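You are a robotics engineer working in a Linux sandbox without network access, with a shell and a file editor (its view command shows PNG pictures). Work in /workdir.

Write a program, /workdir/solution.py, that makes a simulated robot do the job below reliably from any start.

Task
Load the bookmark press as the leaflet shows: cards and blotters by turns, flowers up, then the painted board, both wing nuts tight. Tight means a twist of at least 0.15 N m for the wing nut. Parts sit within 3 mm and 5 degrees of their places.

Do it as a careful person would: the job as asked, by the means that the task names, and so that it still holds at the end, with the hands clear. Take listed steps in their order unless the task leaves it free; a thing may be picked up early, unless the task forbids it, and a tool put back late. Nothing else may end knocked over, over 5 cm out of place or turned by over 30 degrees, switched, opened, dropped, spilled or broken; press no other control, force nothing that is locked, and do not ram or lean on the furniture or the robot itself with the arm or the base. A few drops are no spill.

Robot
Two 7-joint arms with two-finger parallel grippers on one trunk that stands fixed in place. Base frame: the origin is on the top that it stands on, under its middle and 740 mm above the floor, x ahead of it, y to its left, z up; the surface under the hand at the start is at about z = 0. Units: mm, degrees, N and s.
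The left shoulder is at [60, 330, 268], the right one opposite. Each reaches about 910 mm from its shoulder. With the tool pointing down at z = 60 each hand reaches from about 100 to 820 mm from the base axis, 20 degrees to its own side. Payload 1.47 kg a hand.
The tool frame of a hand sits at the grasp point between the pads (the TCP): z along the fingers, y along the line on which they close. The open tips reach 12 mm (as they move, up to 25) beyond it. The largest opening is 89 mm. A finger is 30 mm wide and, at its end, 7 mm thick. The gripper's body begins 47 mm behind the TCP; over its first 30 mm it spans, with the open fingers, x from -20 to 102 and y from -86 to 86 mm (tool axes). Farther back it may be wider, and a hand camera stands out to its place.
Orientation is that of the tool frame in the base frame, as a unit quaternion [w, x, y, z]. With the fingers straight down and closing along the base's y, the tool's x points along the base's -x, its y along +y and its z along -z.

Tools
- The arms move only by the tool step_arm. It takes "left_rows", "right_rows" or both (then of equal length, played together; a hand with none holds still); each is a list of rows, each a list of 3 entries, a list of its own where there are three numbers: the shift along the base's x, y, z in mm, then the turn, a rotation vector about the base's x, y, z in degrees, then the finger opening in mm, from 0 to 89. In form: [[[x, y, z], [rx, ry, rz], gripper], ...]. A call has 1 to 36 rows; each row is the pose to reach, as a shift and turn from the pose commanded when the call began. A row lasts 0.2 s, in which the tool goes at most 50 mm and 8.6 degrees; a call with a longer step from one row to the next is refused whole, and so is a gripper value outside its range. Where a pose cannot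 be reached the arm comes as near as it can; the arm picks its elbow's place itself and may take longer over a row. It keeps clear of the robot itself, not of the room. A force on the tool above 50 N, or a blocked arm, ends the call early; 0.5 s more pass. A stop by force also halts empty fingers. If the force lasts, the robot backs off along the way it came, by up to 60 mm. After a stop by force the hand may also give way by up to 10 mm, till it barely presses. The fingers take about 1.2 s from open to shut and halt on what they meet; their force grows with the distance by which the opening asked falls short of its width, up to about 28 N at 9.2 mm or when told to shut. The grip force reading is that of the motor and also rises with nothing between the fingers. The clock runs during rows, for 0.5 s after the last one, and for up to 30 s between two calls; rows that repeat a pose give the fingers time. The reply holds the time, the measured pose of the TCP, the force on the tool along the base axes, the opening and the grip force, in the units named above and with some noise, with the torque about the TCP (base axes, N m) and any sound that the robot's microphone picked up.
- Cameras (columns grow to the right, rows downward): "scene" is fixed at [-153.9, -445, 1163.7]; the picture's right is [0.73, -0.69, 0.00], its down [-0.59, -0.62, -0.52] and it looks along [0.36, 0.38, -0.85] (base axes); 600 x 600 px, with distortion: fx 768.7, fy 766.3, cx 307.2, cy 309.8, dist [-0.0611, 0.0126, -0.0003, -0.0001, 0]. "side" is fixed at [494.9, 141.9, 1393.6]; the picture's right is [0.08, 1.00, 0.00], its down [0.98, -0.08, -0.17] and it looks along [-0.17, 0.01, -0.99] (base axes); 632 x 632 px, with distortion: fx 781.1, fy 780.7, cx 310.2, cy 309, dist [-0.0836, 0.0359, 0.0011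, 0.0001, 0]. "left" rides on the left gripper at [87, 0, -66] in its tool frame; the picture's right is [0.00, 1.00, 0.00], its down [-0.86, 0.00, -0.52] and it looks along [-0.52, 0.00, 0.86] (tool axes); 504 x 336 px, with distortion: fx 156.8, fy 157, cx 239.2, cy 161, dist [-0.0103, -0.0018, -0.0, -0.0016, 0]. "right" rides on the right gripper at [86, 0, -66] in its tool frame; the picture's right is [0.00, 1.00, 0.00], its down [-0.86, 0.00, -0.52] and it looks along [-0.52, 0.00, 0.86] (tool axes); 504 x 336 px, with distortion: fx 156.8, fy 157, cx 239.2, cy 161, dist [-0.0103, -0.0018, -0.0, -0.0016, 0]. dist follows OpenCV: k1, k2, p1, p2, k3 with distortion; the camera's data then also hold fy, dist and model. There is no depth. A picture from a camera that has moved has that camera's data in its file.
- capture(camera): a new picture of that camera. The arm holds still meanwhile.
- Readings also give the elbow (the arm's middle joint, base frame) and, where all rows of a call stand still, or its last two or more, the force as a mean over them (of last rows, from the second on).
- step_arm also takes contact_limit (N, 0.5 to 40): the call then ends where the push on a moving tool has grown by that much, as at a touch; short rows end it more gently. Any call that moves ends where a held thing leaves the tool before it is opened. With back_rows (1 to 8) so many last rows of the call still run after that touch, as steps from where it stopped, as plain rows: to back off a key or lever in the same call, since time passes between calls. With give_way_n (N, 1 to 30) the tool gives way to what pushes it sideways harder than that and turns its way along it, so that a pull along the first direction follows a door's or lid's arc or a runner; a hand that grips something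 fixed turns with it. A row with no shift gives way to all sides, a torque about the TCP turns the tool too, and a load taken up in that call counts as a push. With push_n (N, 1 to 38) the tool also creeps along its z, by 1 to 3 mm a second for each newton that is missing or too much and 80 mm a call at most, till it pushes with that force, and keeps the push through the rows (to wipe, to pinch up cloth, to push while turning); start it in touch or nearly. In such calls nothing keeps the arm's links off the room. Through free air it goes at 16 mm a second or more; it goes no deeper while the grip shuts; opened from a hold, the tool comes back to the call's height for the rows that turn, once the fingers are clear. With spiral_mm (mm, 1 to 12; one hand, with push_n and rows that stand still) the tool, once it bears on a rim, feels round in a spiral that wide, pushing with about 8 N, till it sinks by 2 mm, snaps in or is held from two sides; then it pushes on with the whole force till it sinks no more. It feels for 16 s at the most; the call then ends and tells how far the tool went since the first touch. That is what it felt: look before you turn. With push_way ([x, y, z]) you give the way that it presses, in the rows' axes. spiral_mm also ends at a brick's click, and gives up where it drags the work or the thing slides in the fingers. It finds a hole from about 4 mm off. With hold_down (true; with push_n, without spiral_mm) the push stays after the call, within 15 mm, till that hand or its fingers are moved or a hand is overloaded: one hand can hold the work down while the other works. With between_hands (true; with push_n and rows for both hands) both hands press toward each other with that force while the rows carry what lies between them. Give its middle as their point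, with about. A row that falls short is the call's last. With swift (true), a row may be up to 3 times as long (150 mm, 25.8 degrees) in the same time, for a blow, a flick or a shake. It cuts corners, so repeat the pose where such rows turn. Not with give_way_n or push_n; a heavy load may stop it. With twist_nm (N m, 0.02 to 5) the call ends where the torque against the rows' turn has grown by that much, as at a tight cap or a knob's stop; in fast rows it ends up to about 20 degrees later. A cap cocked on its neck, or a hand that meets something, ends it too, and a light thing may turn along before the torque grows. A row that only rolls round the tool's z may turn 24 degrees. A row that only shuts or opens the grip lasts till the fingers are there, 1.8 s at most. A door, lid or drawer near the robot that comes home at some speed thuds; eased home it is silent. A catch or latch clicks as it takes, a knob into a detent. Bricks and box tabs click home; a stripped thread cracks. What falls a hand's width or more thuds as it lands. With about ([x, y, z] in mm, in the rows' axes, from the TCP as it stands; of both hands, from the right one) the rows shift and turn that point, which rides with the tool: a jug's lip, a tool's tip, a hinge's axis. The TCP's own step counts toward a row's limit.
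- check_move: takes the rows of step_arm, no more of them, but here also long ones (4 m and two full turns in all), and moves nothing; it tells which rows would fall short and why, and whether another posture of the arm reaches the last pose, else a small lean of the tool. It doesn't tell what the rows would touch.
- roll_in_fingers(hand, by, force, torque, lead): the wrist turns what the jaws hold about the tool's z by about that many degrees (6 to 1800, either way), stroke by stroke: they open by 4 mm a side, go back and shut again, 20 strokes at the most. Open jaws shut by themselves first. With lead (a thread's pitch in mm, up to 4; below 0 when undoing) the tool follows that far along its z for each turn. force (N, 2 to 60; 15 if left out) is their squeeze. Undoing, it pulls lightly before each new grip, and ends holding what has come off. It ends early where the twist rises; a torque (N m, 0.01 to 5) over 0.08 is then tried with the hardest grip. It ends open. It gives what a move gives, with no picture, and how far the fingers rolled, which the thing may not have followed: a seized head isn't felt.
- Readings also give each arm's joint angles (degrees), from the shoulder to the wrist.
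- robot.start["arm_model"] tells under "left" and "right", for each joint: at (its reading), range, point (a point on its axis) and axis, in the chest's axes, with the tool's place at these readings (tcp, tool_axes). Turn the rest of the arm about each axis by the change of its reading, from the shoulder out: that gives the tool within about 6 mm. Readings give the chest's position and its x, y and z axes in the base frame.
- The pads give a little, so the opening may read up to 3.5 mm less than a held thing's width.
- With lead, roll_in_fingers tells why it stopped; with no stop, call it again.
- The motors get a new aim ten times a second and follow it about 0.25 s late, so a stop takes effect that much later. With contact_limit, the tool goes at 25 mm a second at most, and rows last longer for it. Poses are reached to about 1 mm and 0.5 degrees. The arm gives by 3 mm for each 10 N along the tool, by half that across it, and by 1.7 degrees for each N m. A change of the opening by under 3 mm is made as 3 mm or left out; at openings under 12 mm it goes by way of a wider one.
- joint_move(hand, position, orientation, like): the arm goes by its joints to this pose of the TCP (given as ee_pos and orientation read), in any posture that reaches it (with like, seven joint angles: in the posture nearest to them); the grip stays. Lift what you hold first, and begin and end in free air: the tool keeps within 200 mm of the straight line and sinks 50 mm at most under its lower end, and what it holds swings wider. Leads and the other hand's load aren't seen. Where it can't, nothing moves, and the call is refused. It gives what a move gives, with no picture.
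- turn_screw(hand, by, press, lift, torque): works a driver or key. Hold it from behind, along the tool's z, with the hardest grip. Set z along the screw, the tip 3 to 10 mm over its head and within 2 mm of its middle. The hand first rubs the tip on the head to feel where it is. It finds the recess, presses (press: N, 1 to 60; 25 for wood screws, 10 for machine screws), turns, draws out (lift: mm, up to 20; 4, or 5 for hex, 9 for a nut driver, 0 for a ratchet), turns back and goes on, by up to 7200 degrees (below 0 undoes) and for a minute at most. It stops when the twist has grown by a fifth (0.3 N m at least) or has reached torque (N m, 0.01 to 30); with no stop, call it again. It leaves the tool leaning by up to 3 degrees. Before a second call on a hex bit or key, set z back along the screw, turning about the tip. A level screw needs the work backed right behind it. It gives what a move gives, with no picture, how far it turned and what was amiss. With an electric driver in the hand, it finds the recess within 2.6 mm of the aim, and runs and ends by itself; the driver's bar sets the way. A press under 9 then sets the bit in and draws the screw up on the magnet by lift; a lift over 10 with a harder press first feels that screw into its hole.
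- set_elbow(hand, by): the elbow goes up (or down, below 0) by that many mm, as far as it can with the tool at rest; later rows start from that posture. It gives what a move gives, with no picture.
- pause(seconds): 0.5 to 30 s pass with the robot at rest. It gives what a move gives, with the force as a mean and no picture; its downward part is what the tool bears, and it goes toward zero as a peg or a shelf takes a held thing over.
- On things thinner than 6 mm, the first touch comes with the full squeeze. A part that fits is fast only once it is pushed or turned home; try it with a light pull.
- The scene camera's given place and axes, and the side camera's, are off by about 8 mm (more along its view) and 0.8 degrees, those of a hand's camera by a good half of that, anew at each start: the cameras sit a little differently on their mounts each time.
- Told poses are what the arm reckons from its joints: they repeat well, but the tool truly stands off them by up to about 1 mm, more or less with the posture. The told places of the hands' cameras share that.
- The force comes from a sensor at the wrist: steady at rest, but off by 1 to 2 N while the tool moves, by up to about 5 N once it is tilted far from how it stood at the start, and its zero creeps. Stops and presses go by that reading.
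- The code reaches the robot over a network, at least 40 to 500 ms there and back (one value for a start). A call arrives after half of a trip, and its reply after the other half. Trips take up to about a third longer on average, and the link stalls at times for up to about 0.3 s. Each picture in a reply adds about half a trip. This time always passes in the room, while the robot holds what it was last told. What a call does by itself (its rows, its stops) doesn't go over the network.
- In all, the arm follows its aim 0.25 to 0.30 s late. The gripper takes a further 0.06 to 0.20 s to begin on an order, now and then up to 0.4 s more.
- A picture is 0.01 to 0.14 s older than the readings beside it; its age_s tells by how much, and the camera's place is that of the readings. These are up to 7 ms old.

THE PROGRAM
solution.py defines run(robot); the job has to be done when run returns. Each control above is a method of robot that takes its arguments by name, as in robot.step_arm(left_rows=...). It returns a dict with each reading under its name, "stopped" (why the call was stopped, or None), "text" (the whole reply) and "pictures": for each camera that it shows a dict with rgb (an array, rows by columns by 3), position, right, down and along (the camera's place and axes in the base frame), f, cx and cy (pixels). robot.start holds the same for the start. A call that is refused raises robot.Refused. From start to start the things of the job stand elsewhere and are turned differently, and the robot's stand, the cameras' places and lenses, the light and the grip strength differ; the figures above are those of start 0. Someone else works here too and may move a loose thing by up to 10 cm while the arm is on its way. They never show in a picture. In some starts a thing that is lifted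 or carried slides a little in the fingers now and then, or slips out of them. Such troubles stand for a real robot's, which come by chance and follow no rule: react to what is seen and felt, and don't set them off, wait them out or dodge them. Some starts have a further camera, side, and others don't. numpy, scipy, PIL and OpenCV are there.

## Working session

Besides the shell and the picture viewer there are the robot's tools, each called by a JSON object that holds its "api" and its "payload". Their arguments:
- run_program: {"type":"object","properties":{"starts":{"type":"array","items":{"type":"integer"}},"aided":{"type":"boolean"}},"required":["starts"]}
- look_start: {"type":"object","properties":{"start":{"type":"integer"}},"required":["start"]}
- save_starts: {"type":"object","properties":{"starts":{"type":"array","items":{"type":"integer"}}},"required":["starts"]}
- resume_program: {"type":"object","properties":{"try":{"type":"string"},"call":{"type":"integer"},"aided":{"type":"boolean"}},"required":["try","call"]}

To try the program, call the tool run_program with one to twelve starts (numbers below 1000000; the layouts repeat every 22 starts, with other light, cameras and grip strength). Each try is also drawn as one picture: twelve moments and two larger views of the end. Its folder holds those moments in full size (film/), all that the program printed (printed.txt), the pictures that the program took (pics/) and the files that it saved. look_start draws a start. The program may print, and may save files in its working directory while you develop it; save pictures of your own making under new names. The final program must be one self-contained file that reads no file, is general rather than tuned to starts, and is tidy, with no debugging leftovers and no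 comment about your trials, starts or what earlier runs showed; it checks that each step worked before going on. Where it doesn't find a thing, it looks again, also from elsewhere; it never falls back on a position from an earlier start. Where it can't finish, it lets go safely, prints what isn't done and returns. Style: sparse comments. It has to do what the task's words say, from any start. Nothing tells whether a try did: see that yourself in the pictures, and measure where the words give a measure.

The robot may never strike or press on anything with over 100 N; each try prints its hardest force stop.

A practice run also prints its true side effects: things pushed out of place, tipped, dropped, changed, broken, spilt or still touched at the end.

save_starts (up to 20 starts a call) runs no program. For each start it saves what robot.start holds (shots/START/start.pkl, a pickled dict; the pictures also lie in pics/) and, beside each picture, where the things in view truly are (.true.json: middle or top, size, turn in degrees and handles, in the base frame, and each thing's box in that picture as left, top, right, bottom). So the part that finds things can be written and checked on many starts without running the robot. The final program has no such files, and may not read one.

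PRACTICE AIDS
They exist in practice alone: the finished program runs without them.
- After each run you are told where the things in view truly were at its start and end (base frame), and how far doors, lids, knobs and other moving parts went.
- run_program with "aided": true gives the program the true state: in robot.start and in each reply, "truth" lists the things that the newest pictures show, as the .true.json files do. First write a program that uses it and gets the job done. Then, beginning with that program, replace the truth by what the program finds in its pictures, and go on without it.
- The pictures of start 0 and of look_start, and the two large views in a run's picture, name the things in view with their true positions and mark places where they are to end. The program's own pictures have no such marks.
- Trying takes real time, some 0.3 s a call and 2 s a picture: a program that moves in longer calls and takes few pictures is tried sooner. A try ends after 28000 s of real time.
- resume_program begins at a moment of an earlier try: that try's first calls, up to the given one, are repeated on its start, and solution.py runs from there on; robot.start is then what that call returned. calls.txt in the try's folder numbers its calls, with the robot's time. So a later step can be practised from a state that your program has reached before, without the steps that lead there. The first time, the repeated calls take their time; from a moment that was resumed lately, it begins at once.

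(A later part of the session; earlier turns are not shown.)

```bash
cd /workdir && wc -l dev/src/* && cat dev/src/h_nuts.py
```

```text
  113 dev/src/a_core.py
  113 dev/src/b_shot.py
  270 dev/src/c_sheet.py
  161 dev/src/d_nut.py
   93 dev/src/e_room.py
  320 dev/src/f_arm.py
  525 dev/src/g_job.py
  242 dev/src/h_nuts.py
   18 dev/src/z_run.py
 1855 total

    # ------------------------------------------------------------ nuts

    def see_nut(self, arm, near):
        """The pose of the nut near this place, or None, and the relief round it."""
        shots = arm.views(near + grid([-16, 0, 16], [-16, 0, 16], [0]), 3, near[2] + np.array([68, 88, 108]), (0, 20))
        relief = Relief(shots, near, self.room)
        around = relief.at(near + grid([-12, 0, 12], [-12, 0, 12], [0]))
        floors = [z for z in (0, TRAY_FLOOR, self.room.press[2]) if z in around] or [0, TRAY_FLOOR]
        nut, score = fit_nut(shots, near, 12, floors)
        spilling = colour_share(shots, [GREY], middle_of(nut) + 29 * heading(np.arange(0, 360, 5.0)))
        dbg('nut', arm.side, near, nut, middle_of(nut), round(score, 2), round(spilling, 2), truth(arm, 'nut', near))
        return nut if score - 1.5 * spilling > 0.16 else None, relief

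    def find_nut(self):
        while self.nuts:
            place = self.nuts.pop(0)
            nut, relief = self.see_nut(self.handiest(place), place)
            if nut is not None:
                return nut, relief
        raise Trouble("no wing nut is to be seen")

    def nut_spots(self, arm, yaws):
        """A few free places where this arm can work on a nut, each with all the yaws."""
        places = grid(np.arange(160, 600, 15), np.arange(-600, 601, 15), [0])
        room = self.room.free_radius(places, self.taken())
        places, room = places[room > 36], room[room > 36]
        strain = arm.strain(offset(places[:, :1], places[:, 1:2], WING_GRIP_HEIGHT, np.arange(0, 360, 60)))
        costs = (3 * np.minimum(strain, 1.5).mean(1) + length(places - self.room.press[:3]) / 600 + np.exp((36 - room) / 15))
        spots = []
        for k in np.argsort(costs):
            if costs[k] < costs.min() + 0.8 and all(length(places[k] - spot) > 50 for spot in spots):
                spots.append(places[k])
        if not spots:
            raise Trouble("there is no free place for the nut")
        return np.vstack([offset(*spot, yaws) for spot in spots[:12]])

    def shift_nut(self, worker, nut, relief, daring):
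        """Stands a nut on its hub if a hand can, else lays it where the worker will be able to; returns where."""
        hands, gaps, doubt = nut_grasps(nut, relief.at)
        upright = axes_of(relative(hands, nut))[:, :, 2]
        pitches = np.clip(-np.degrees(np.arctan2(upright[:, 0], upright[:, 2])), LOWEST_PITCH, 45)
        stands = axes_of(compose(offset(pitch=pitches), relative(hands, nut)))[:, 2, 2] > 0.9
        costs = 1.5 * doubt + 2.5 * ~stands + daring * self.random.random(len(hands))
        few = np.argsort(costs)[:5000]
        few = few[doubt[few] < 9]
        options = [costs[few] + arm.strain(hands[few], NARROW_HAND) + 0.5 * (arm is not worker) for arm in self.arms]
        arm = self.arms[np.argmin([option.min(initial=np.inf) + self.whim() for option in options])]
        arm.grip(38)
        k = few[arm.approach(hands[few], costs[few], above=45)]
        hand = hands[k]
        dbg('grasp', arm.side, hand, round(gaps[k]), round(doubt[k], 2), stands[k])
        arm.grip(gaps[k])
        arm.move(self.room.backed(hand, 24), 10)
        if arm.feel(self.room.backed(hand, 4), 3) or arm.feel(hand - offset(z=1.5), 1):
            arm.rise(1.5)
        arm.grip(0)
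        arm.load = "nut"
        arm.run(between([arm.aim, self.room.backed(arm.aim, 40)], 10))
        if not self.holds(arm):
            self.release(arm, NUT_OPEN)
            return middle_of(nut)
        return self.lay_nut(arm, worker, relative(hand, nut), pitches[k] if stands[k] else hand[4])

    def lay_nut(self, arm, worker, held, pitch):
        spots = self.nut_spots(worker, np.arange(0, 360, 15))
        hands = offset(yaw=spots[:, 3], pitch=pitch)
        laid = compose(hands, held)
        hands[:, 2] = -to_world(hands, grid([-PAD_HALF, PAD_HALF], [0], [-tip_reach(arm.gap)]))[..., 2].min(1)
        hands[:, :2] = (spots[:, :3] - middle_of(laid))[:, :2]
        axis = axes_of(laid)[:, None, :, 2]
        then = offset(spots[:, :1], spots[:, 1:2], 25, bearing(axis) + [-20, 0, 20], STEEPEST_PITCH)
        cramped = self.room.free_radius(then[..., :3] + 105 * heading(then[..., 3]), []) < 15
        costs = np.minimum(worker.strain(then, NARROW_HAND) + cramped, 2).sum(1) * (axis[0, 0, 2] < 0.8)
        k = arm.approach(hands, costs, above=22)
        if arm.feel(hands[k] + offset(z=6), 3) or arm.sink(hands[k, 2] + 0.5, 1):
            arm.rise(0.5)
        self.release(arm, max(NUT_OPEN, arm.gap + 12))
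        return spots[k, :3] + 7 * UP

    @staticmethod
    def wing_grasps(arm, nut):
        """Hand poses on a standing nut's wing tips, those on its wings' faces, and the cost of each pair."""
        yaws, turns = grid([90, 270], [-90, 90]).T
        hands = offset(*nut[:2], nut[2] + WING_GRIP_HEIGHT, nut[3] + yaws + np.outer([0, 0.5, 1], turns))
        return hands[0], hands[2], arm.strain(hands, NARROW_HAND).sum(0)

    def is_handy(self, arm, nut, relief):
        sweep = nut[:3] + np.vstack([radius * heading(np.arange(0, 360, 10.0)) for radius in (10, 20, 30, 38)])
        return nut[5] == 0 and relief.at(sweep).max() < nut[2] + 7 and self.wing_grasps(arm, nut)[2].min() < 3

    def take_nut(self, arm, nut):
        """Centres a standing nut by its wing tips, then takes it by the faces of its wings."""
        tips, faces, costs = self.wing_grasps(arm, nut)
        arm.asked_gap = NUT_OPEN + 4
        k = arm.approach(tips, costs, above=25)
        arm.grip(NUT_OPEN + 4)
        arm.sink(tips[k, 2] - 3, 4)
        arm.grip(26)
        centred = arm.pose
        if abs(arm.gap - 2 * WING[:, 0].max()) > 2.5:
            raise Trouble("the nut does not stand between the fingers")
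        arm.grip(NUT_OPEN + 4)
        arm.move(np.r_[centred[:2], faces[k, 2:]])
        arm.grip(0)
        arm.load = "nut"
        arm.held = relative(arm.pose, np.r_[centred[:2], nut[2], arm.pose[3:]])
        dbg('taken', arm.held, truth(arm, 'nut', nut))
        arm.rise(30, 10)

    @staticmethod
    def on_wings(arm):
        return abs(arm.gap - 2 * WING_HALF) < 1.5

    @staticmethod
    def go_over_bolt(arm, hands, strains):
        """Goes above one of the poses from which a half turn is free; returns it."""
        for _ in range(3):
            k = arm.approach(hands, 3 * strains, above=22)
            if arm.can_follow(hands[k] + offset(z=-4, yaw=np.arange(3, -184, -31))):
                return hands[k]
            strains[k] = np.inf
        raise Trouble(f"the {arm.side} hand has no room to turn")

    def start_nut(self, arm, end):
        """Sets the held nut on the bolt's tip and turns it till a light pull shows it to be fast."""
        hands, strains = self.bolt_strains(arm, self.room.press, end)
        hands[:, 2] = BOLT_TOP
        hand = self.go_over_bolt(arm, compose(hands, inverse(arm.held)), strains)
        arm.sag = np.zeros(3)
        for spiral in (0, 4, 7):
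            arm.move(hand + offset(z=7), 10)
            if not self.on_wings(arm):
                raise Trouble("the nut slipped")
            arm.stay(3)
            free = arm.force[2]
            arm.sink(hand[2] - 6, 1)
            dbg('on bolt', arm.pose - hand, truth(arm, 'nut', hand), truth(arm, 'base'))
            if spiral:
                arm.stay(3, push_n=6, spiral_mm=spiral)
            start = np.r_[arm.pose[:2] if spiral else hand[:2], hand[2] - 2, hand[3:]]
            arm.load = None
            self.started.add(end)
            self.turn_nut(arm, start, 180, 5, 22, twist_nm=0.08)
            arm.move(np.r_[start[:2], arm.pose[2] + 5, arm.aim[3:]], 2)
            arm.stay(3)
            dbg('pull', free - arm.force[2], truth(arm, 'nut', hand), truth(arm, 'base'))
            if free - arm.force[2] > 0.6:
                arm.rise(-5, 2)
                return start
            arm.load = "nut"
            self.started.remove(end)
            arm.rise(10)
        raise Trouble("the nut does not catch the thread")

    @staticmethod
    def turn_nut(arm, start, by, push, step, **options):
        """Turns clockwise under a push. The push bends the arm aside, which is learnt and made up for."""
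        shift = ((start - arm.aim)[:3] - push * arm.sag) * [1, 1, 0]
        yaws = np.r_[0, np.linspace(0, -by, int(np.ceil(by / step)) + 1), [-by] * 2]
        stopped = arm.play([[shift.tolist(), [0, 0, yaw], 0] for yaw in yaws.tolist()], push_n=push, **options)
        if not stopped and push >= 10:
            arm.sag += 0.4 * ((arm.pose - start)[:3] - 0.15 * arm.force) / push
        return stopped

    def find_wings(self, arm, start):
        """Takes the wings of a nut on the bolt, near this pose; returns the pose that does, or None."""
        for above, yaw in grid([1.5, 4.5], [0, -60, -120]):
            hand = start + offset(z=above, yaw=yaw)
            arm.move(hand)
            arm.idle_twist += (arm.moment[2] - arm.idle_twist) / 3
            arm.grip(0)
            if self.on_wings(arm):
                return hand
            arm.grip(NUT_OPEN)
        return None

    def regrip(self, arm, start):
        """Lets go of the wings and takes them again half a turn back."""
        arm.asked_gap = NUT_OPEN
        arm.run(np.tile(np.r_[start[:2], arm.pose[2] + 1, arm.aim[3:]], (4, 1)))
        back = (start[3] - arm.aim[3] + 90) % 360 - 90
        arm.play([[[0, 0, 0], [0, 0, yaw], NUT_OPEN] for yaw in np.linspace(0, back, 10)[1:].tolist()])
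        if self.find_wings(arm, start) is None:
            raise Trouble("the nut is not on the bolt")

    def screw_down(self, arm, start):
        """Turns the nut down by half turns, pressing so that the loose press doesn't turn along."""
        strokes, twists = 0, None
        while strokes < 20:
            left = 180 - ((start[3] - arm.aim[3] + 90) % 360 - 90)
            if left < 5:
                if twists:
                    self.ease_off(arm, start)
                strokes += 1
                self.regrip(arm, start + offset(z=-min(6, strokes / 2)))
            elif twists is None:
                twists = [] if self.turn_nut(arm, start, left, 10, 22, twist_nm=0.08) else None
                dbg('stroke', strokes, arm.sag, truth(arm, 'nut', start), truth(arm, 'board'))
            else:
                self.turn_nut(arm, start, min(left, 8), 34, 3)
                twists.append(arm.moment[2] - arm.idle_twist)
                dbg('tighten', twists[-1], truth(arm, 'nut', start), truth(arm, 'board'))
                if twists[-1] >= TIGHT or len(twists) > 2 and min(twists[-3:]) >= TIGHT_ENOUGH:
                    self.ease_off(arm, start)
                    return self.release(arm, NUT_OPEN)
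                if len(twists) > 12 or len(twists) > 4 and twists[-1] < 0.08:
                    twists = None
        self.ease_off(arm, start)
        raise Trouble("the nut does not get tight")

    @staticmethod
    def ease_off(arm, start):
        ends = [arm.aim, np.r_[start[:2], arm.aim[2:]]]
        arm.run(np.linspace(*ends, 4)[[1, 2, 3, 3, 3, 3, 3, 3]], push_n=2)

    def fasten(self, end):
        def screwing_arm(place):
            return min(self.arms, key=lambda arm: self.bolt_strains(arm, self.room.press, end)[1].min()
                       + length(place[:2] - arm.links.shoulder[:2]) / 1000 + self.whim())

        if end in self.started:
            arm = screwing_arm(self.room.press)
            hands, strains = self.bolt_strains(arm, self.measure_press(arm, 3), end)
            start = self.go_over_bolt(arm, hands, strains)
            arm.grip(NUT_OPEN)
            if self.find_wings(arm, start) is not None:
                return self.screw_down(arm, start + offset(z=5))
            self.started.remove(end)
        nut, relief = self.find_nut()
        arm = screwing_arm(nut)
        self.measure_press(arm, 3)
        for attempt in range(8):
            handy = self.is_handy(arm, nut, relief)
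            place = middle_of(nut) if handy else self.shift_nut(arm, nut, relief, 0.5 * max(0, attempt - 1))
            nut, relief = self.see_nut(arm, place)
            if nut is None:
                raise Trouble("the nut is not where it should be")
            if self.is_handy(arm, nut, relief):
                self.take_nut(arm, nut)
                return self.screw_down(arm, self.start_nut(arm, end))
        raise Trouble("the nut does not stand up")
```

```bash
cd /workdir && cat dev/src/f_arm.py
```

```text
# ---------------------------------------------------------------- the arms

# x, y, z and radius in the hand's frame
WRIST = [[0, 0, 108, 54], [-92, 0, 75, 25], [0, 0, 175, 45], [0, 0, 247, 50]]
WIDE_HAND = np.vstack([WRIST, grid([0], [-55, 0, 55], [0], [20]), grid([0], [-58, 58], [65], [24])])
NARROW_HAND = np.vstack([WRIST, grid([-8, 8], [-19, 19], [-17], [11]), grid([0], [-26, 26], [12], [20]),
                         grid([0], [-44, 44], [55], [24])])
SHEET_HAND = np.vstack([WIDE_HAND, grid([-80, 80], [0], [-15], [34])])
JOINT_RESERVE = np.array([5, 3, 5, 1, 5, 5, 10])
OTHER_ARM_RADIUS = 125.0
CRUISE, SHEET_CRUISE = 105.0, 85.0
WIDE_OPEN, NUT_OPEN, TOUCH_GAP = 89.0, 46.0, 14.0
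SHEET_OPEN, SHEET_GRIP, SHEET_HOLD = 66.0, 51.0, 2 * HALF_WIDTH
REST = {"left": offset(330, 600, 330, -135), "right": offset(385, -515, 330, 150)}


class Linkage:
    """Kinematics of one arm, for many joint sets at once."""

    def __init__(self, model, chest):
        self.at = np.array(model["at"], float)
        self.low, self.high = np.array(model["range"], float).T
        self.axis = unit(np.array(model["axis"], float))
        self.point = np.array(list(model["point"]) + [model["tcp"]], float) + chest
        self.hand = np.array(model["tool_axes"], float).T @ DOWNWARD
        self.shoulder = self.point[0]
        self.cross = np.array([np.cross(np.eye(3), a) for a in self.axis])

    def forward(self, joints):
        """Places of the joints and the TCP, axes of the joints, axes of the hand."""
        angle = np.radians(joints - self.at)[:, :, None, None]
        own = np.eye(3) + np.sin(angle) * self.cross + (1 - np.cos(angle)) * (self.cross @ self.cross)
        frame = np.eye(3)
        places, axes = [np.tile(self.shoulder, (len(joints), 1))], []
        for k in range(7):
            frame = frame @ own[:, k]
            axes.append(frame @ self.axis[k])
            places.append(places[-1] + frame @ (self.point[k + 1] - self.point[k]))
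        return np.stack(places, 1), np.stack(axes, 1), frame @ self.hand

    def follow(self, joints, poses, rounds):
        """Moves the joints by the least amount to the poses."""
        goal = axes_of(poses)
        for _ in range(rounds):
            places, axes, hand = self.forward(joints)
            error = np.hstack([(poses[:, :3] - places[:, 7]) / 300, np.cross(hand, goal, axis=1).sum(2) / 2])
            jacobian = np.concatenate([np.cross(axes, places[:, 7:] - places[:, :7]) / 300, axes], 2)
            normal = jacobian.swapaxes(1, 2) @ jacobian + 1e-3 * np.eye(6)
            step = np.degrees(jacobian @ np.linalg.solve(normal, error[:, :, None]))[:, :, 0]
            joints = joints + step / np.maximum(1, np.abs(step).max(1, keepdims=True) / 25)
        return joints

    def natural(self, poses):
        """Joints for the poses with the elbow up."""
        azimuth = bearing(poses[:, :3] + 200 * axes_of(poses)[:, :, 2] - self.shoulder)
        joints = np.tile([0.0, -15, 0, 130, 0, 65, 0], (len(poses), 1))
        joints[:, 0] = azimuth * np.sign(self.axis[0, 2])
        joints[:, 6] = wrap(poses[:, 3] - azimuth - 180) * -np.sign(self.axis[0, 2])
        joints = self.follow(joints, poses, 8)
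        joints[:, 6] = wrap(joints[:, 6])
        return joints


def between(poses, step, turn=7.5):
    """The poses along straight lines through the given ones, without the first."""
    parts = []
    for a, b in zip(poses, poses[1:]):
        count = np.ceil(max(length(b[:3] - a[:3]) / step, length(b[3:] - a[3:]) / turn))
        parts.extend(np.linspace(a, b, int(count) + 1)[1:])
    return np.array(parts or poses[-1:])


def rows_for(start, poses, gap):
    turns = Rotation.from_matrix(axes_of(poses) @ axes_of(start).T).as_rotvec(degrees=True)
    turns -= 360 * unit(turns) * (np.abs(poses[:, 3:4] - start[3] - turns[:, 2:]) > 180)
    return [[shift, turn, float(gap)] for shift, turn in zip((poses - start)[:, :3].tolist(), turns.tolist())]


class Arm:
    def __init__(self, robot, side, room):
        self.robot, self.side, self.room = robot, side, room
        self.sign = 1 if side == "left" else -1
        self.links = Linkage(robot.start["arm_model"][side], robot.start["chest position"])
        self.rest = REST[side]
        self.rest_joints = self.links.natural(self.rest[None])[0]
        self.resting_line = self.links.forward(self.rest_joints[None])[0][0, [0, 2, 4, 6, 7]]
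        self.other = None
        self.sag, self.idle_twist = np.zeros(3), 0.0
        self.mount, self.gains, self.calibrated = np.zeros(6), np.ones(3, np.float32), False
        self.asked_gap, self.load, self.held = WIDE_OPEN, None, None
        self.note(robot.start)

    def note(self, reply):
        w, x, y, z = reply[self.side + "_orientation"]
        self.pose = pose_of(np.array(reply[self.side + "_ee_pos"], float),
                            Rotation.from_quat([x, y, z, w]).as_matrix() @ DOWNWARD)
        self.aim = self.pose
        self.joints = np.array(reply[self.side + "_joint angles"], float)
        self.gap = reply[self.side + "_finger_gap"]
        self.force, self.moment = np.array(reply[self.side + "_ft_force"]), np.array(reply[self.side + "_moment"])

    def play(self, rows, **options):
        """One call of step_arm. Rows count from the commanded pose, so that is kept track of as the aim."""
        shift, turn, _ = rows[-1]
        aim = pose_of(self.aim[:3] + shift, Rotation.from_rotvec(turn, degrees=True).as_matrix() @ axes_of(self.aim))
        reply = self.robot.step_arm(**{self.side + "_rows": rows}, **options)
        self.note(reply)
        miss = relative(aim, self.pose)
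        if not reply["stopped"] and "push_n" in options:
            self.aim = np.r_[aim[:2], self.pose[2] - 0.4 * self.force[2], aim[3:]]
        elif not reply["stopped"] and length(miss) < 2.5:
            self.aim = compose(aim, 0.2 * miss * np.repeat([any(shift), length(turn) > 1e-6], 3))
        dbg(' ', self.side[0], reply['time_s'], self.pose, self.gap, reply[self.side + '_ft_force'], self.moment[2], options or '', (reply['stopped'] or '').replace('the force on the tool changed by as much as was asked', 'touch').split('; the comm')[0], [k for k in reply if 'reach' in k or 'sound' in k or 'heard' in k] or '')
        return reply["stopped"]

    def unwrapped(self, pose):
        return np.r_[pose[:3], self.aim[3] + wrap(pose[3] - self.aim[3]), pose[4:]]

    def run(self, poses, **options):
        """Plays the poses, one a row; tells why it was stopped, if it was."""
        start = self.aim
        for part in np.array_split(poses, np.ceil(len(poses) / 23)):
            stopped = self.play(rows_for(start, part, self.asked_gap), **options)
            if stopped:
                return stopped
            start = part[-1]
        return None

    def follow(self, poses):
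        stopped = self.run(poses)
        miss = relative(poses[-1], self.pose)
        if stopped or length(miss[:3]) > 8 or length(miss[3:]) > 4:
            raise Trouble(f"the {self.side} hand did not arrive ({stopped or 'out of reach'})")

    def move(self, pose, step=45):
        self.follow(between([self.aim, self.unwrapped(pose)], step))

    def rise(self, by, step=45):
        self.move(self.aim + offset(z=by), step)

    def feel(self, pose, step, limit=3):
        """Goes straight to the pose; tells whether it touched something on the way."""
        return bool(self.run(between([self.aim, self.unwrapped(pose)], step), contact_limit=limit))

    def sink(self, z, step=2.0, limit=3):
        return self.feel(np.r_[self.aim[:2], z, self.aim[3:]], step, limit)

    def stay(self, rows, **options):
        self.run(np.tile(self.aim, (rows, 1)), **options)

    def grip(self, gap):
        if gap != self.asked_gap or abs(gap - self.gap) > 3:
            self.asked_gap = gap
            self.stay(1)

    def shoot(self):
        picture = self.robot.capture(camera=self.side)["pictures"][self.side]
        dbg('shot', keep(picture, self))
        return Shot(picture, self.gains, self.mount, self.pose, self.gap, self.room.pillars)

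    @property
    def shape(self):
        if self.load in THICKNESS or self.asked_gap == SHEET_OPEN:
            return SHEET_HAND
        return NARROW_HAND if self.asked_gap < 55 else WIDE_HAND

    def margins(self, poses, shape):
        """How far, in about mm, the arm stays from obstacles and from where it would halt; and its joints."""
        joints = self.links.natural(poses)
        places, _, hand = self.links.forward(joints)
        elbow, wrist = places[:, 3:4], places[:, 4:5]
        # the arm picks its own posture, so the wrist of a tilted hand may hang below it
        hanging = to_world(poses, [[0, 0, 247]]) - 76 * length(hand[:, None, None, :2, 2]) * UP
        centres = np.concatenate([wrist, (wrist + elbow) / 2, hanging, to_world(poses, shape[:, :3])], 1)
        radii = np.r_[55, 55, 50, shape[:, 3]]
        clear = self.room.clearance(centres)
        if self.room.press is not None:
            at_work = (sheet_distance(self.room.press, poses[:, None, :3]) < 0) | (shape is SHEET_HAND)
            clear = np.minimum(clear, self.room.press_clearance(centres) + 1000 * at_work)
        line = self.other.resting_line
        apart = segment_distance(centres[:, :, None], line[:-1], line[1:]).min(2) - OTHER_ARM_RADIUS
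        slack = np.minimum(joints - self.links.low, self.links.high - joints) - JOINT_RESERVE
        missed = (length(places[:, 7] - poses[:, :3]) > 3) | (np.abs(hand - axes_of(poses)).max((1, 2)) > 0.03)
        own = np.minimum.reduce([(apart - radii).min(1), (slack * [1, 1, 1, 6, 1, 1, 1]).min(1),
                                 joints[:, 3] - 35, 194 - 2 * np.abs(joints[:, 4]), 2 * joints[:, 5] + 10])
        return (clear - radii).min(1), own - 1000 * missed, joints

    def strain(self, poses, shape=WIDE_HAND):
        """A cost for each pose that grows near obstacles, and is infinite where the arm can't go."""
        room, own, _ = self.margins(poses.reshape(-1, 6), shape)
        strain = np.exp(-np.clip(np.minimum(room, own), -20, 100) / 12)
        return np.where((room > 0) & (own > -15), strain, np.inf).reshape(poses.shape[:-1])

    def can_follow(self, path):
        path = path + (self.unwrapped(path[0]) - path[0])
        checked = path[np.abs(path[:, 3] - self.aim[3]) < 320]
        rows = rows_for(self.aim, checked[::-(len(checked) // 36 + 1)][::-1], self.asked_gap)
        return f"{self.side} hand would fall short" not in self.robot.check_move(**{self.side + "_rows": rows})

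    def route(self, goal, above, insist=False):
        """Poses that lead to just above the goal, from where it can be reached; or None."""
        ways = []
        cruise = SHEET_CRUISE if self.load in THICKNESS else CRUISE
        near = self.unwrapped(goal)
        for end in (near, near - offset(yaw=360 * np.sign(near[3] - self.aim[3]))):
            short = self.room.backed(end, above)
            first, last = (self.room.lifted(p, cruise) for p in (self.aim, short))
            out, back = (offset(350, *p[1:4]) for p in (first, last))
            for vias in ([], [out], [back], [out, back]):
                path = between([self.aim, first, *vias, last, short], 45)
                room, own, joints = self.margins(np.vstack([self.pose, path]), self.shape)
                wrist = np.unwrap(np.r_[self.joints[6], joints[:, 6]], period=360)
                if insist or room.min() > min(0, room[0]) - 10:
                    cost = 5 * np.exp(-np.maximum(-30, own) / 15).sum() + 5 * np.exp(-room / 8).sum()
                    ways.append((cost + len(path) + 300 * (abs(wrist[-1]) > 180), np.vstack([path, end])))
        paths = [path for _, path in sorted(ways, key=lambda way: way[0])]
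        for path in paths:
            if self.can_follow(path):
                return path[:-1]
        dbg('no route', self.side, goal, len(paths), self.joints)
        return paths[0][:-1] if insist else None

    def approach(self, goals, costs=0, above=0):
        """Goes to, or to just above, the cheapest of the goals that it can reach; tells which."""
        self.other.park()
        way = length(goals[:, :3] - self.pose[:3]) / 1500 + np.abs(wrap(goals[:, 3] - self.pose[3])) / 600
        costs = costs + way + self.strain(goals, self.shape)
        for _ in range(3 * np.isfinite(costs).any()):
            k, path = self.cheapest_route(goals, costs.copy(), above)
            if path is not None:
                self.follow(path)
                if self.mend_posture():
                    return k
            self.unwind()
        raise Trouble(f"the {self.side} hand finds no way there")

    def cheapest_route(self, goals, costs, above):
        for _ in range(min(8, np.isfinite(costs).sum())):
            k = costs.argmin()
            path = self.route(goals[k], above)
            if path is not None:
                return k, path
            costs += 2 * (length(relative(goals[k], goals)) < 25)
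            costs[k] = np.inf
        return None, None

    def mend_posture(self):
        """Raises the elbow; tells whether the joints of an upright hand are then as planned."""
        _, own, planned = self.margins(self.pose[None], WIDE_HAND)
        now, best = self.links.forward(np.vstack([self.joints, planned]))[0][:, 3, 2]
        dbg('  elbow', self.joints, best - now)
        if best - now > 8 and own[0] > 10:
            with suppress(self.robot.Refused):
                self.note(self.robot.set_elbow(hand=self.side, by=float(best - now)))
                dbg('  raised', self.joints, self.pose)
        return length(self.pose[4:]) > 10 or np.abs(self.joints - planned).max() < 90

    def unwind(self):
        """Brings the joints back to their usual posture, high over the middle of the table."""
        pose = offset(345, 45 * self.sign, 330, 135 * self.sign)
        self.run(self.route(pose, 0, insist=True))
        dbg('unwind', self.side, self.joints)
        if length(self.pose[:3] - pose[:3]) < 50:
            self.set_joints(self.links.natural(pose[None])[0])

    def set_joints(self, joints):
        change = np.abs(joints - self.joints).max()
        stages = np.linspace(self.joints, joints, int(change / 50 + 0.5) + 1)[1:]
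        for stage in stages:
            places, _, hand = self.links.forward(stage[None])
            x, y, z, w = Rotation.from_matrix(hand[0] @ DOWNWARD).as_quat().tolist()
            with suppress(self.robot.Refused):
                self.note(self.robot.joint_move(hand=self.side, position=places[0, 7].tolist(),
                                                orientation=[w, x, y, z], like=stage.tolist()))
            dbg('  joints', stage, self.joints)

    def park(self):
        if length(relative(self.rest, self.pose)) > 15:
            if abs(self.joints[4]) > 100:
                self.unwind()
            self.run(self.route(self.rest, 0, insist=True))
            if abs(self.joints[4]) < 60 and length(self.pose[:3] - self.rest[:3]) < 50:
                self.set_joints(self.rest_joints)

    def views(self, points, count, heights, pitches=(0,), yaw=None, turning=0.0):
        """Pictures of the points from different sides, near the yaw if one is given."""
        self.grip(WIDE_OPEN)
        middle = points.mean(0)
        span = np.arange(-150, 151, 25) if np.ptp(points, axis=0).max() > 100 else np.arange(-90, 91, 18)
        x, y, z, turn, pitch = grid(span, span, heights, np.arange(0, 360, 20), pitches).T
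        hands = offset(middle[0] + x, middle[1] + y, z, turn + (yaw or 0), pitch)
        hands[:, :2] -= (axes_of(hands) @ LENS)[:, :2]
        eyes = to_world(hands, LENS[None])
        local = to_local(hands, points)
        ahead, aside, up = np.moveaxis(local - LENS, -1, 0)
        unseen = (ahead < 0.17 * up) | (np.abs(aside) > 0.6 * ahead - up) | hidden_by_hand(local, self.gap)
        for pillar in self.room.pillars:
            unseen |= segment_distance(pillar[:2], eyes[..., :2], points[:, :2]) < 62
        press = self.room.press
        if press is not None and middle[2] < press[2] - 8:
            for share in np.array([0.4, 1]) * (press[2] - middle[2]) / (np.mean(heights) + LENS[2] - middle[2]):
                unseen |= sheet_distance(press, points + share * (eyes - points)) < 0
        sight = unit(eyes[:, 0] - middle)
        costs = 8 * unseen.mean(1) + length(eyes - points).mean(1) / 150 + 3 * (1 - sight[:, 2])
        if yaw is not None:
            costs += np.abs(wrap(turn)) / 50
        if press is not None:
            costs[(z < 75 + pitch) & (sheet_distance(press, hands[:, :3]) < 60)] = np.inf
        order = np.argsort(costs)[:2500]
        order = order[np.isfinite(self.strain(hands[order]))][:900]
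        hands, sight, unseen, costs = hands[order], sight[order], unseen[order], costs[order]
        shots = []
        for _ in range(count):
            k = self.approach(hands, costs)
            shots.append(self.shoot())
            costs += 1.5 * np.exp(-(length(sight - sight[k]) / 0.45) ** 2) + 12 * (unseen & unseen[k]).mean(1)
            costs += turning * np.exp(-(wrap(hands[:, 3] - hands[k, 3]) / 60) ** 2)
        return shots
```

```bash
cd /workdir && grep -n "out of reach" runs/032_start115/out.txt | head -5; grep -n "^stroke\|^on bolt\|^pull\|^taken\|Trouble\|trouble" runs/032_start115/out.txt | cut -c1-220 | head -60
```

```text
1025:  l 1284.1 [ 207.2 191.6 78.7 -138.53 -0.04 1.09] 2.9 [5.5, -1.8, 11.7] -0.02 {'push_n': 34}  ['left hand out of reach, approached as far as the arm can']
1027:  l 1284.8 [ 207. 191.6 78.7 -138.53 0.06 1.13] 2.9 [4.7, 0.2, 14.9] -0.01 {'push_n': 34}  ['left hand out of reach, approached as far as the arm can']
1029:  l 1285.6 [ 207. 191.5 78.6 -138.52 0.14 0.91] 2.9 [3.2, 1.6, 18.5] 0.01 {'push_n': 34}  ['left hand out of reach, approached as far as the arm can']
1031:  l 1286.4 [ 207. 191.4 78.6 -138.52 0.14 0.91] 2.9 [2.8, 1.5, 18.6] 0.01 {'push_n': 34}  ['left hand out of reach, approached as far as the arm can']
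1033:  l 1287.2 [ 206.9 191.4 78.6 -138.52 0.14 0.91] 2.9 [2.8, 1.5, 18.7] 0.01 {'push_n': 34}  ['left hand out of reach, approached as far as the arm can']
660:taken [ -0.52 0.24 -33.8 -0. 0. 0. ] 
668:on bolt [-0.61 -0.15 -2.3 0.2 0.06 0.22]  
672:pull 1.9000000000000001  
679:stroke 1 [ 0.09 0.06 -0.12]  
685:stroke 2 [ 0.12 0.06 -0.16]  
691:stroke 3 [ 0.14 0.08 -0.28]  
697:stroke 4 [ 0.17 0.11 -0.37]  
703:stroke 5 [ 0.21 0.15 -0.5 ]  
709:stroke 6 [ 0.19 0.15 -0.65]  
715:stroke 7 [ 0.2 0.17 -0.84]  
721:stroke 8 [ 0.17 0.2 -1.03]  
727:stroke 9 [ 0.18 0.2 -1.26]  
733:stroke 10 [ 0.16 0.21 -1.45]  
739:stroke 11 [ 0.16 0.23 -1.7 ]  
745:stroke 12 [ 0.16 0.23 -1.7 ]  
939:taken [ -0.13 -0.08 -34.7 -0. -0. -0. ] 
947:on bolt [-0.14 -0.14 -2.4 0. -0. -0. ]  
951:pull 2.0  
958:stroke 1 [ 0.05 -0.05 -0.04]  
964:stroke 2 [ 0.08 -0.09 -0.09]  
970:stroke 3 [ 0.11 -0.09 -0.19]  
976:stroke 4 [ 0.13 -0.1 -0.33]  
982:stroke 5 [ 0.13 -0.11 -0.47]  
988:stroke 6 [ 0.14 -0.12 -0.63]  
994:stroke 7 [ 0.14 -0.14 -0.78]  
1000:stroke 8 [ 0.13 -0.17 -0.94]  
1006:stroke 9 [ 0.15 -0.17 -1.16]  
1012:stroke 10 [ 0.16 -0.16 -1.43]  
1018:stroke 11 [ 0.17 -0.15 -1.7 ]  
1024:stroke 12 [ 0.17 -0.15 -1.7 ]  
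1036:stroke 12 [ 0.06 -0.13 -2.15]  
1048:stroke 12 [ 0.06 -0.13 -2.78]  
1060:stroke 12 [ 0.1 -0.1 -3.34]  
1072:stroke 12 [ 0.08 -0.1 -3.87]  
1084:stroke 12 [ 0.07 -0.12 -4.41]  
1096:stroke 12 [ 0.07 -0.14 -4.93]  
1108:stroke 12 [ 0.11 -0.17 -5.44]  
1120:stroke 12 [ 0.16 -0.24 -5.94]  
1132:stroke 12 [ 0.21 -0.3 -6.45]  
1144:stroke 12 [ 0.28 -0.4 -6.97]  
1156:stroke 12 [ 0.37 -0.49 -7.47]  
1168:stroke 12 [ 0.46 -0.61 -7.98]  
1180:stroke 12 [ 0.55 -0.74 -8.45]  
1270:stroke 0 [ 0.55 -0.74 -8.45]  
```

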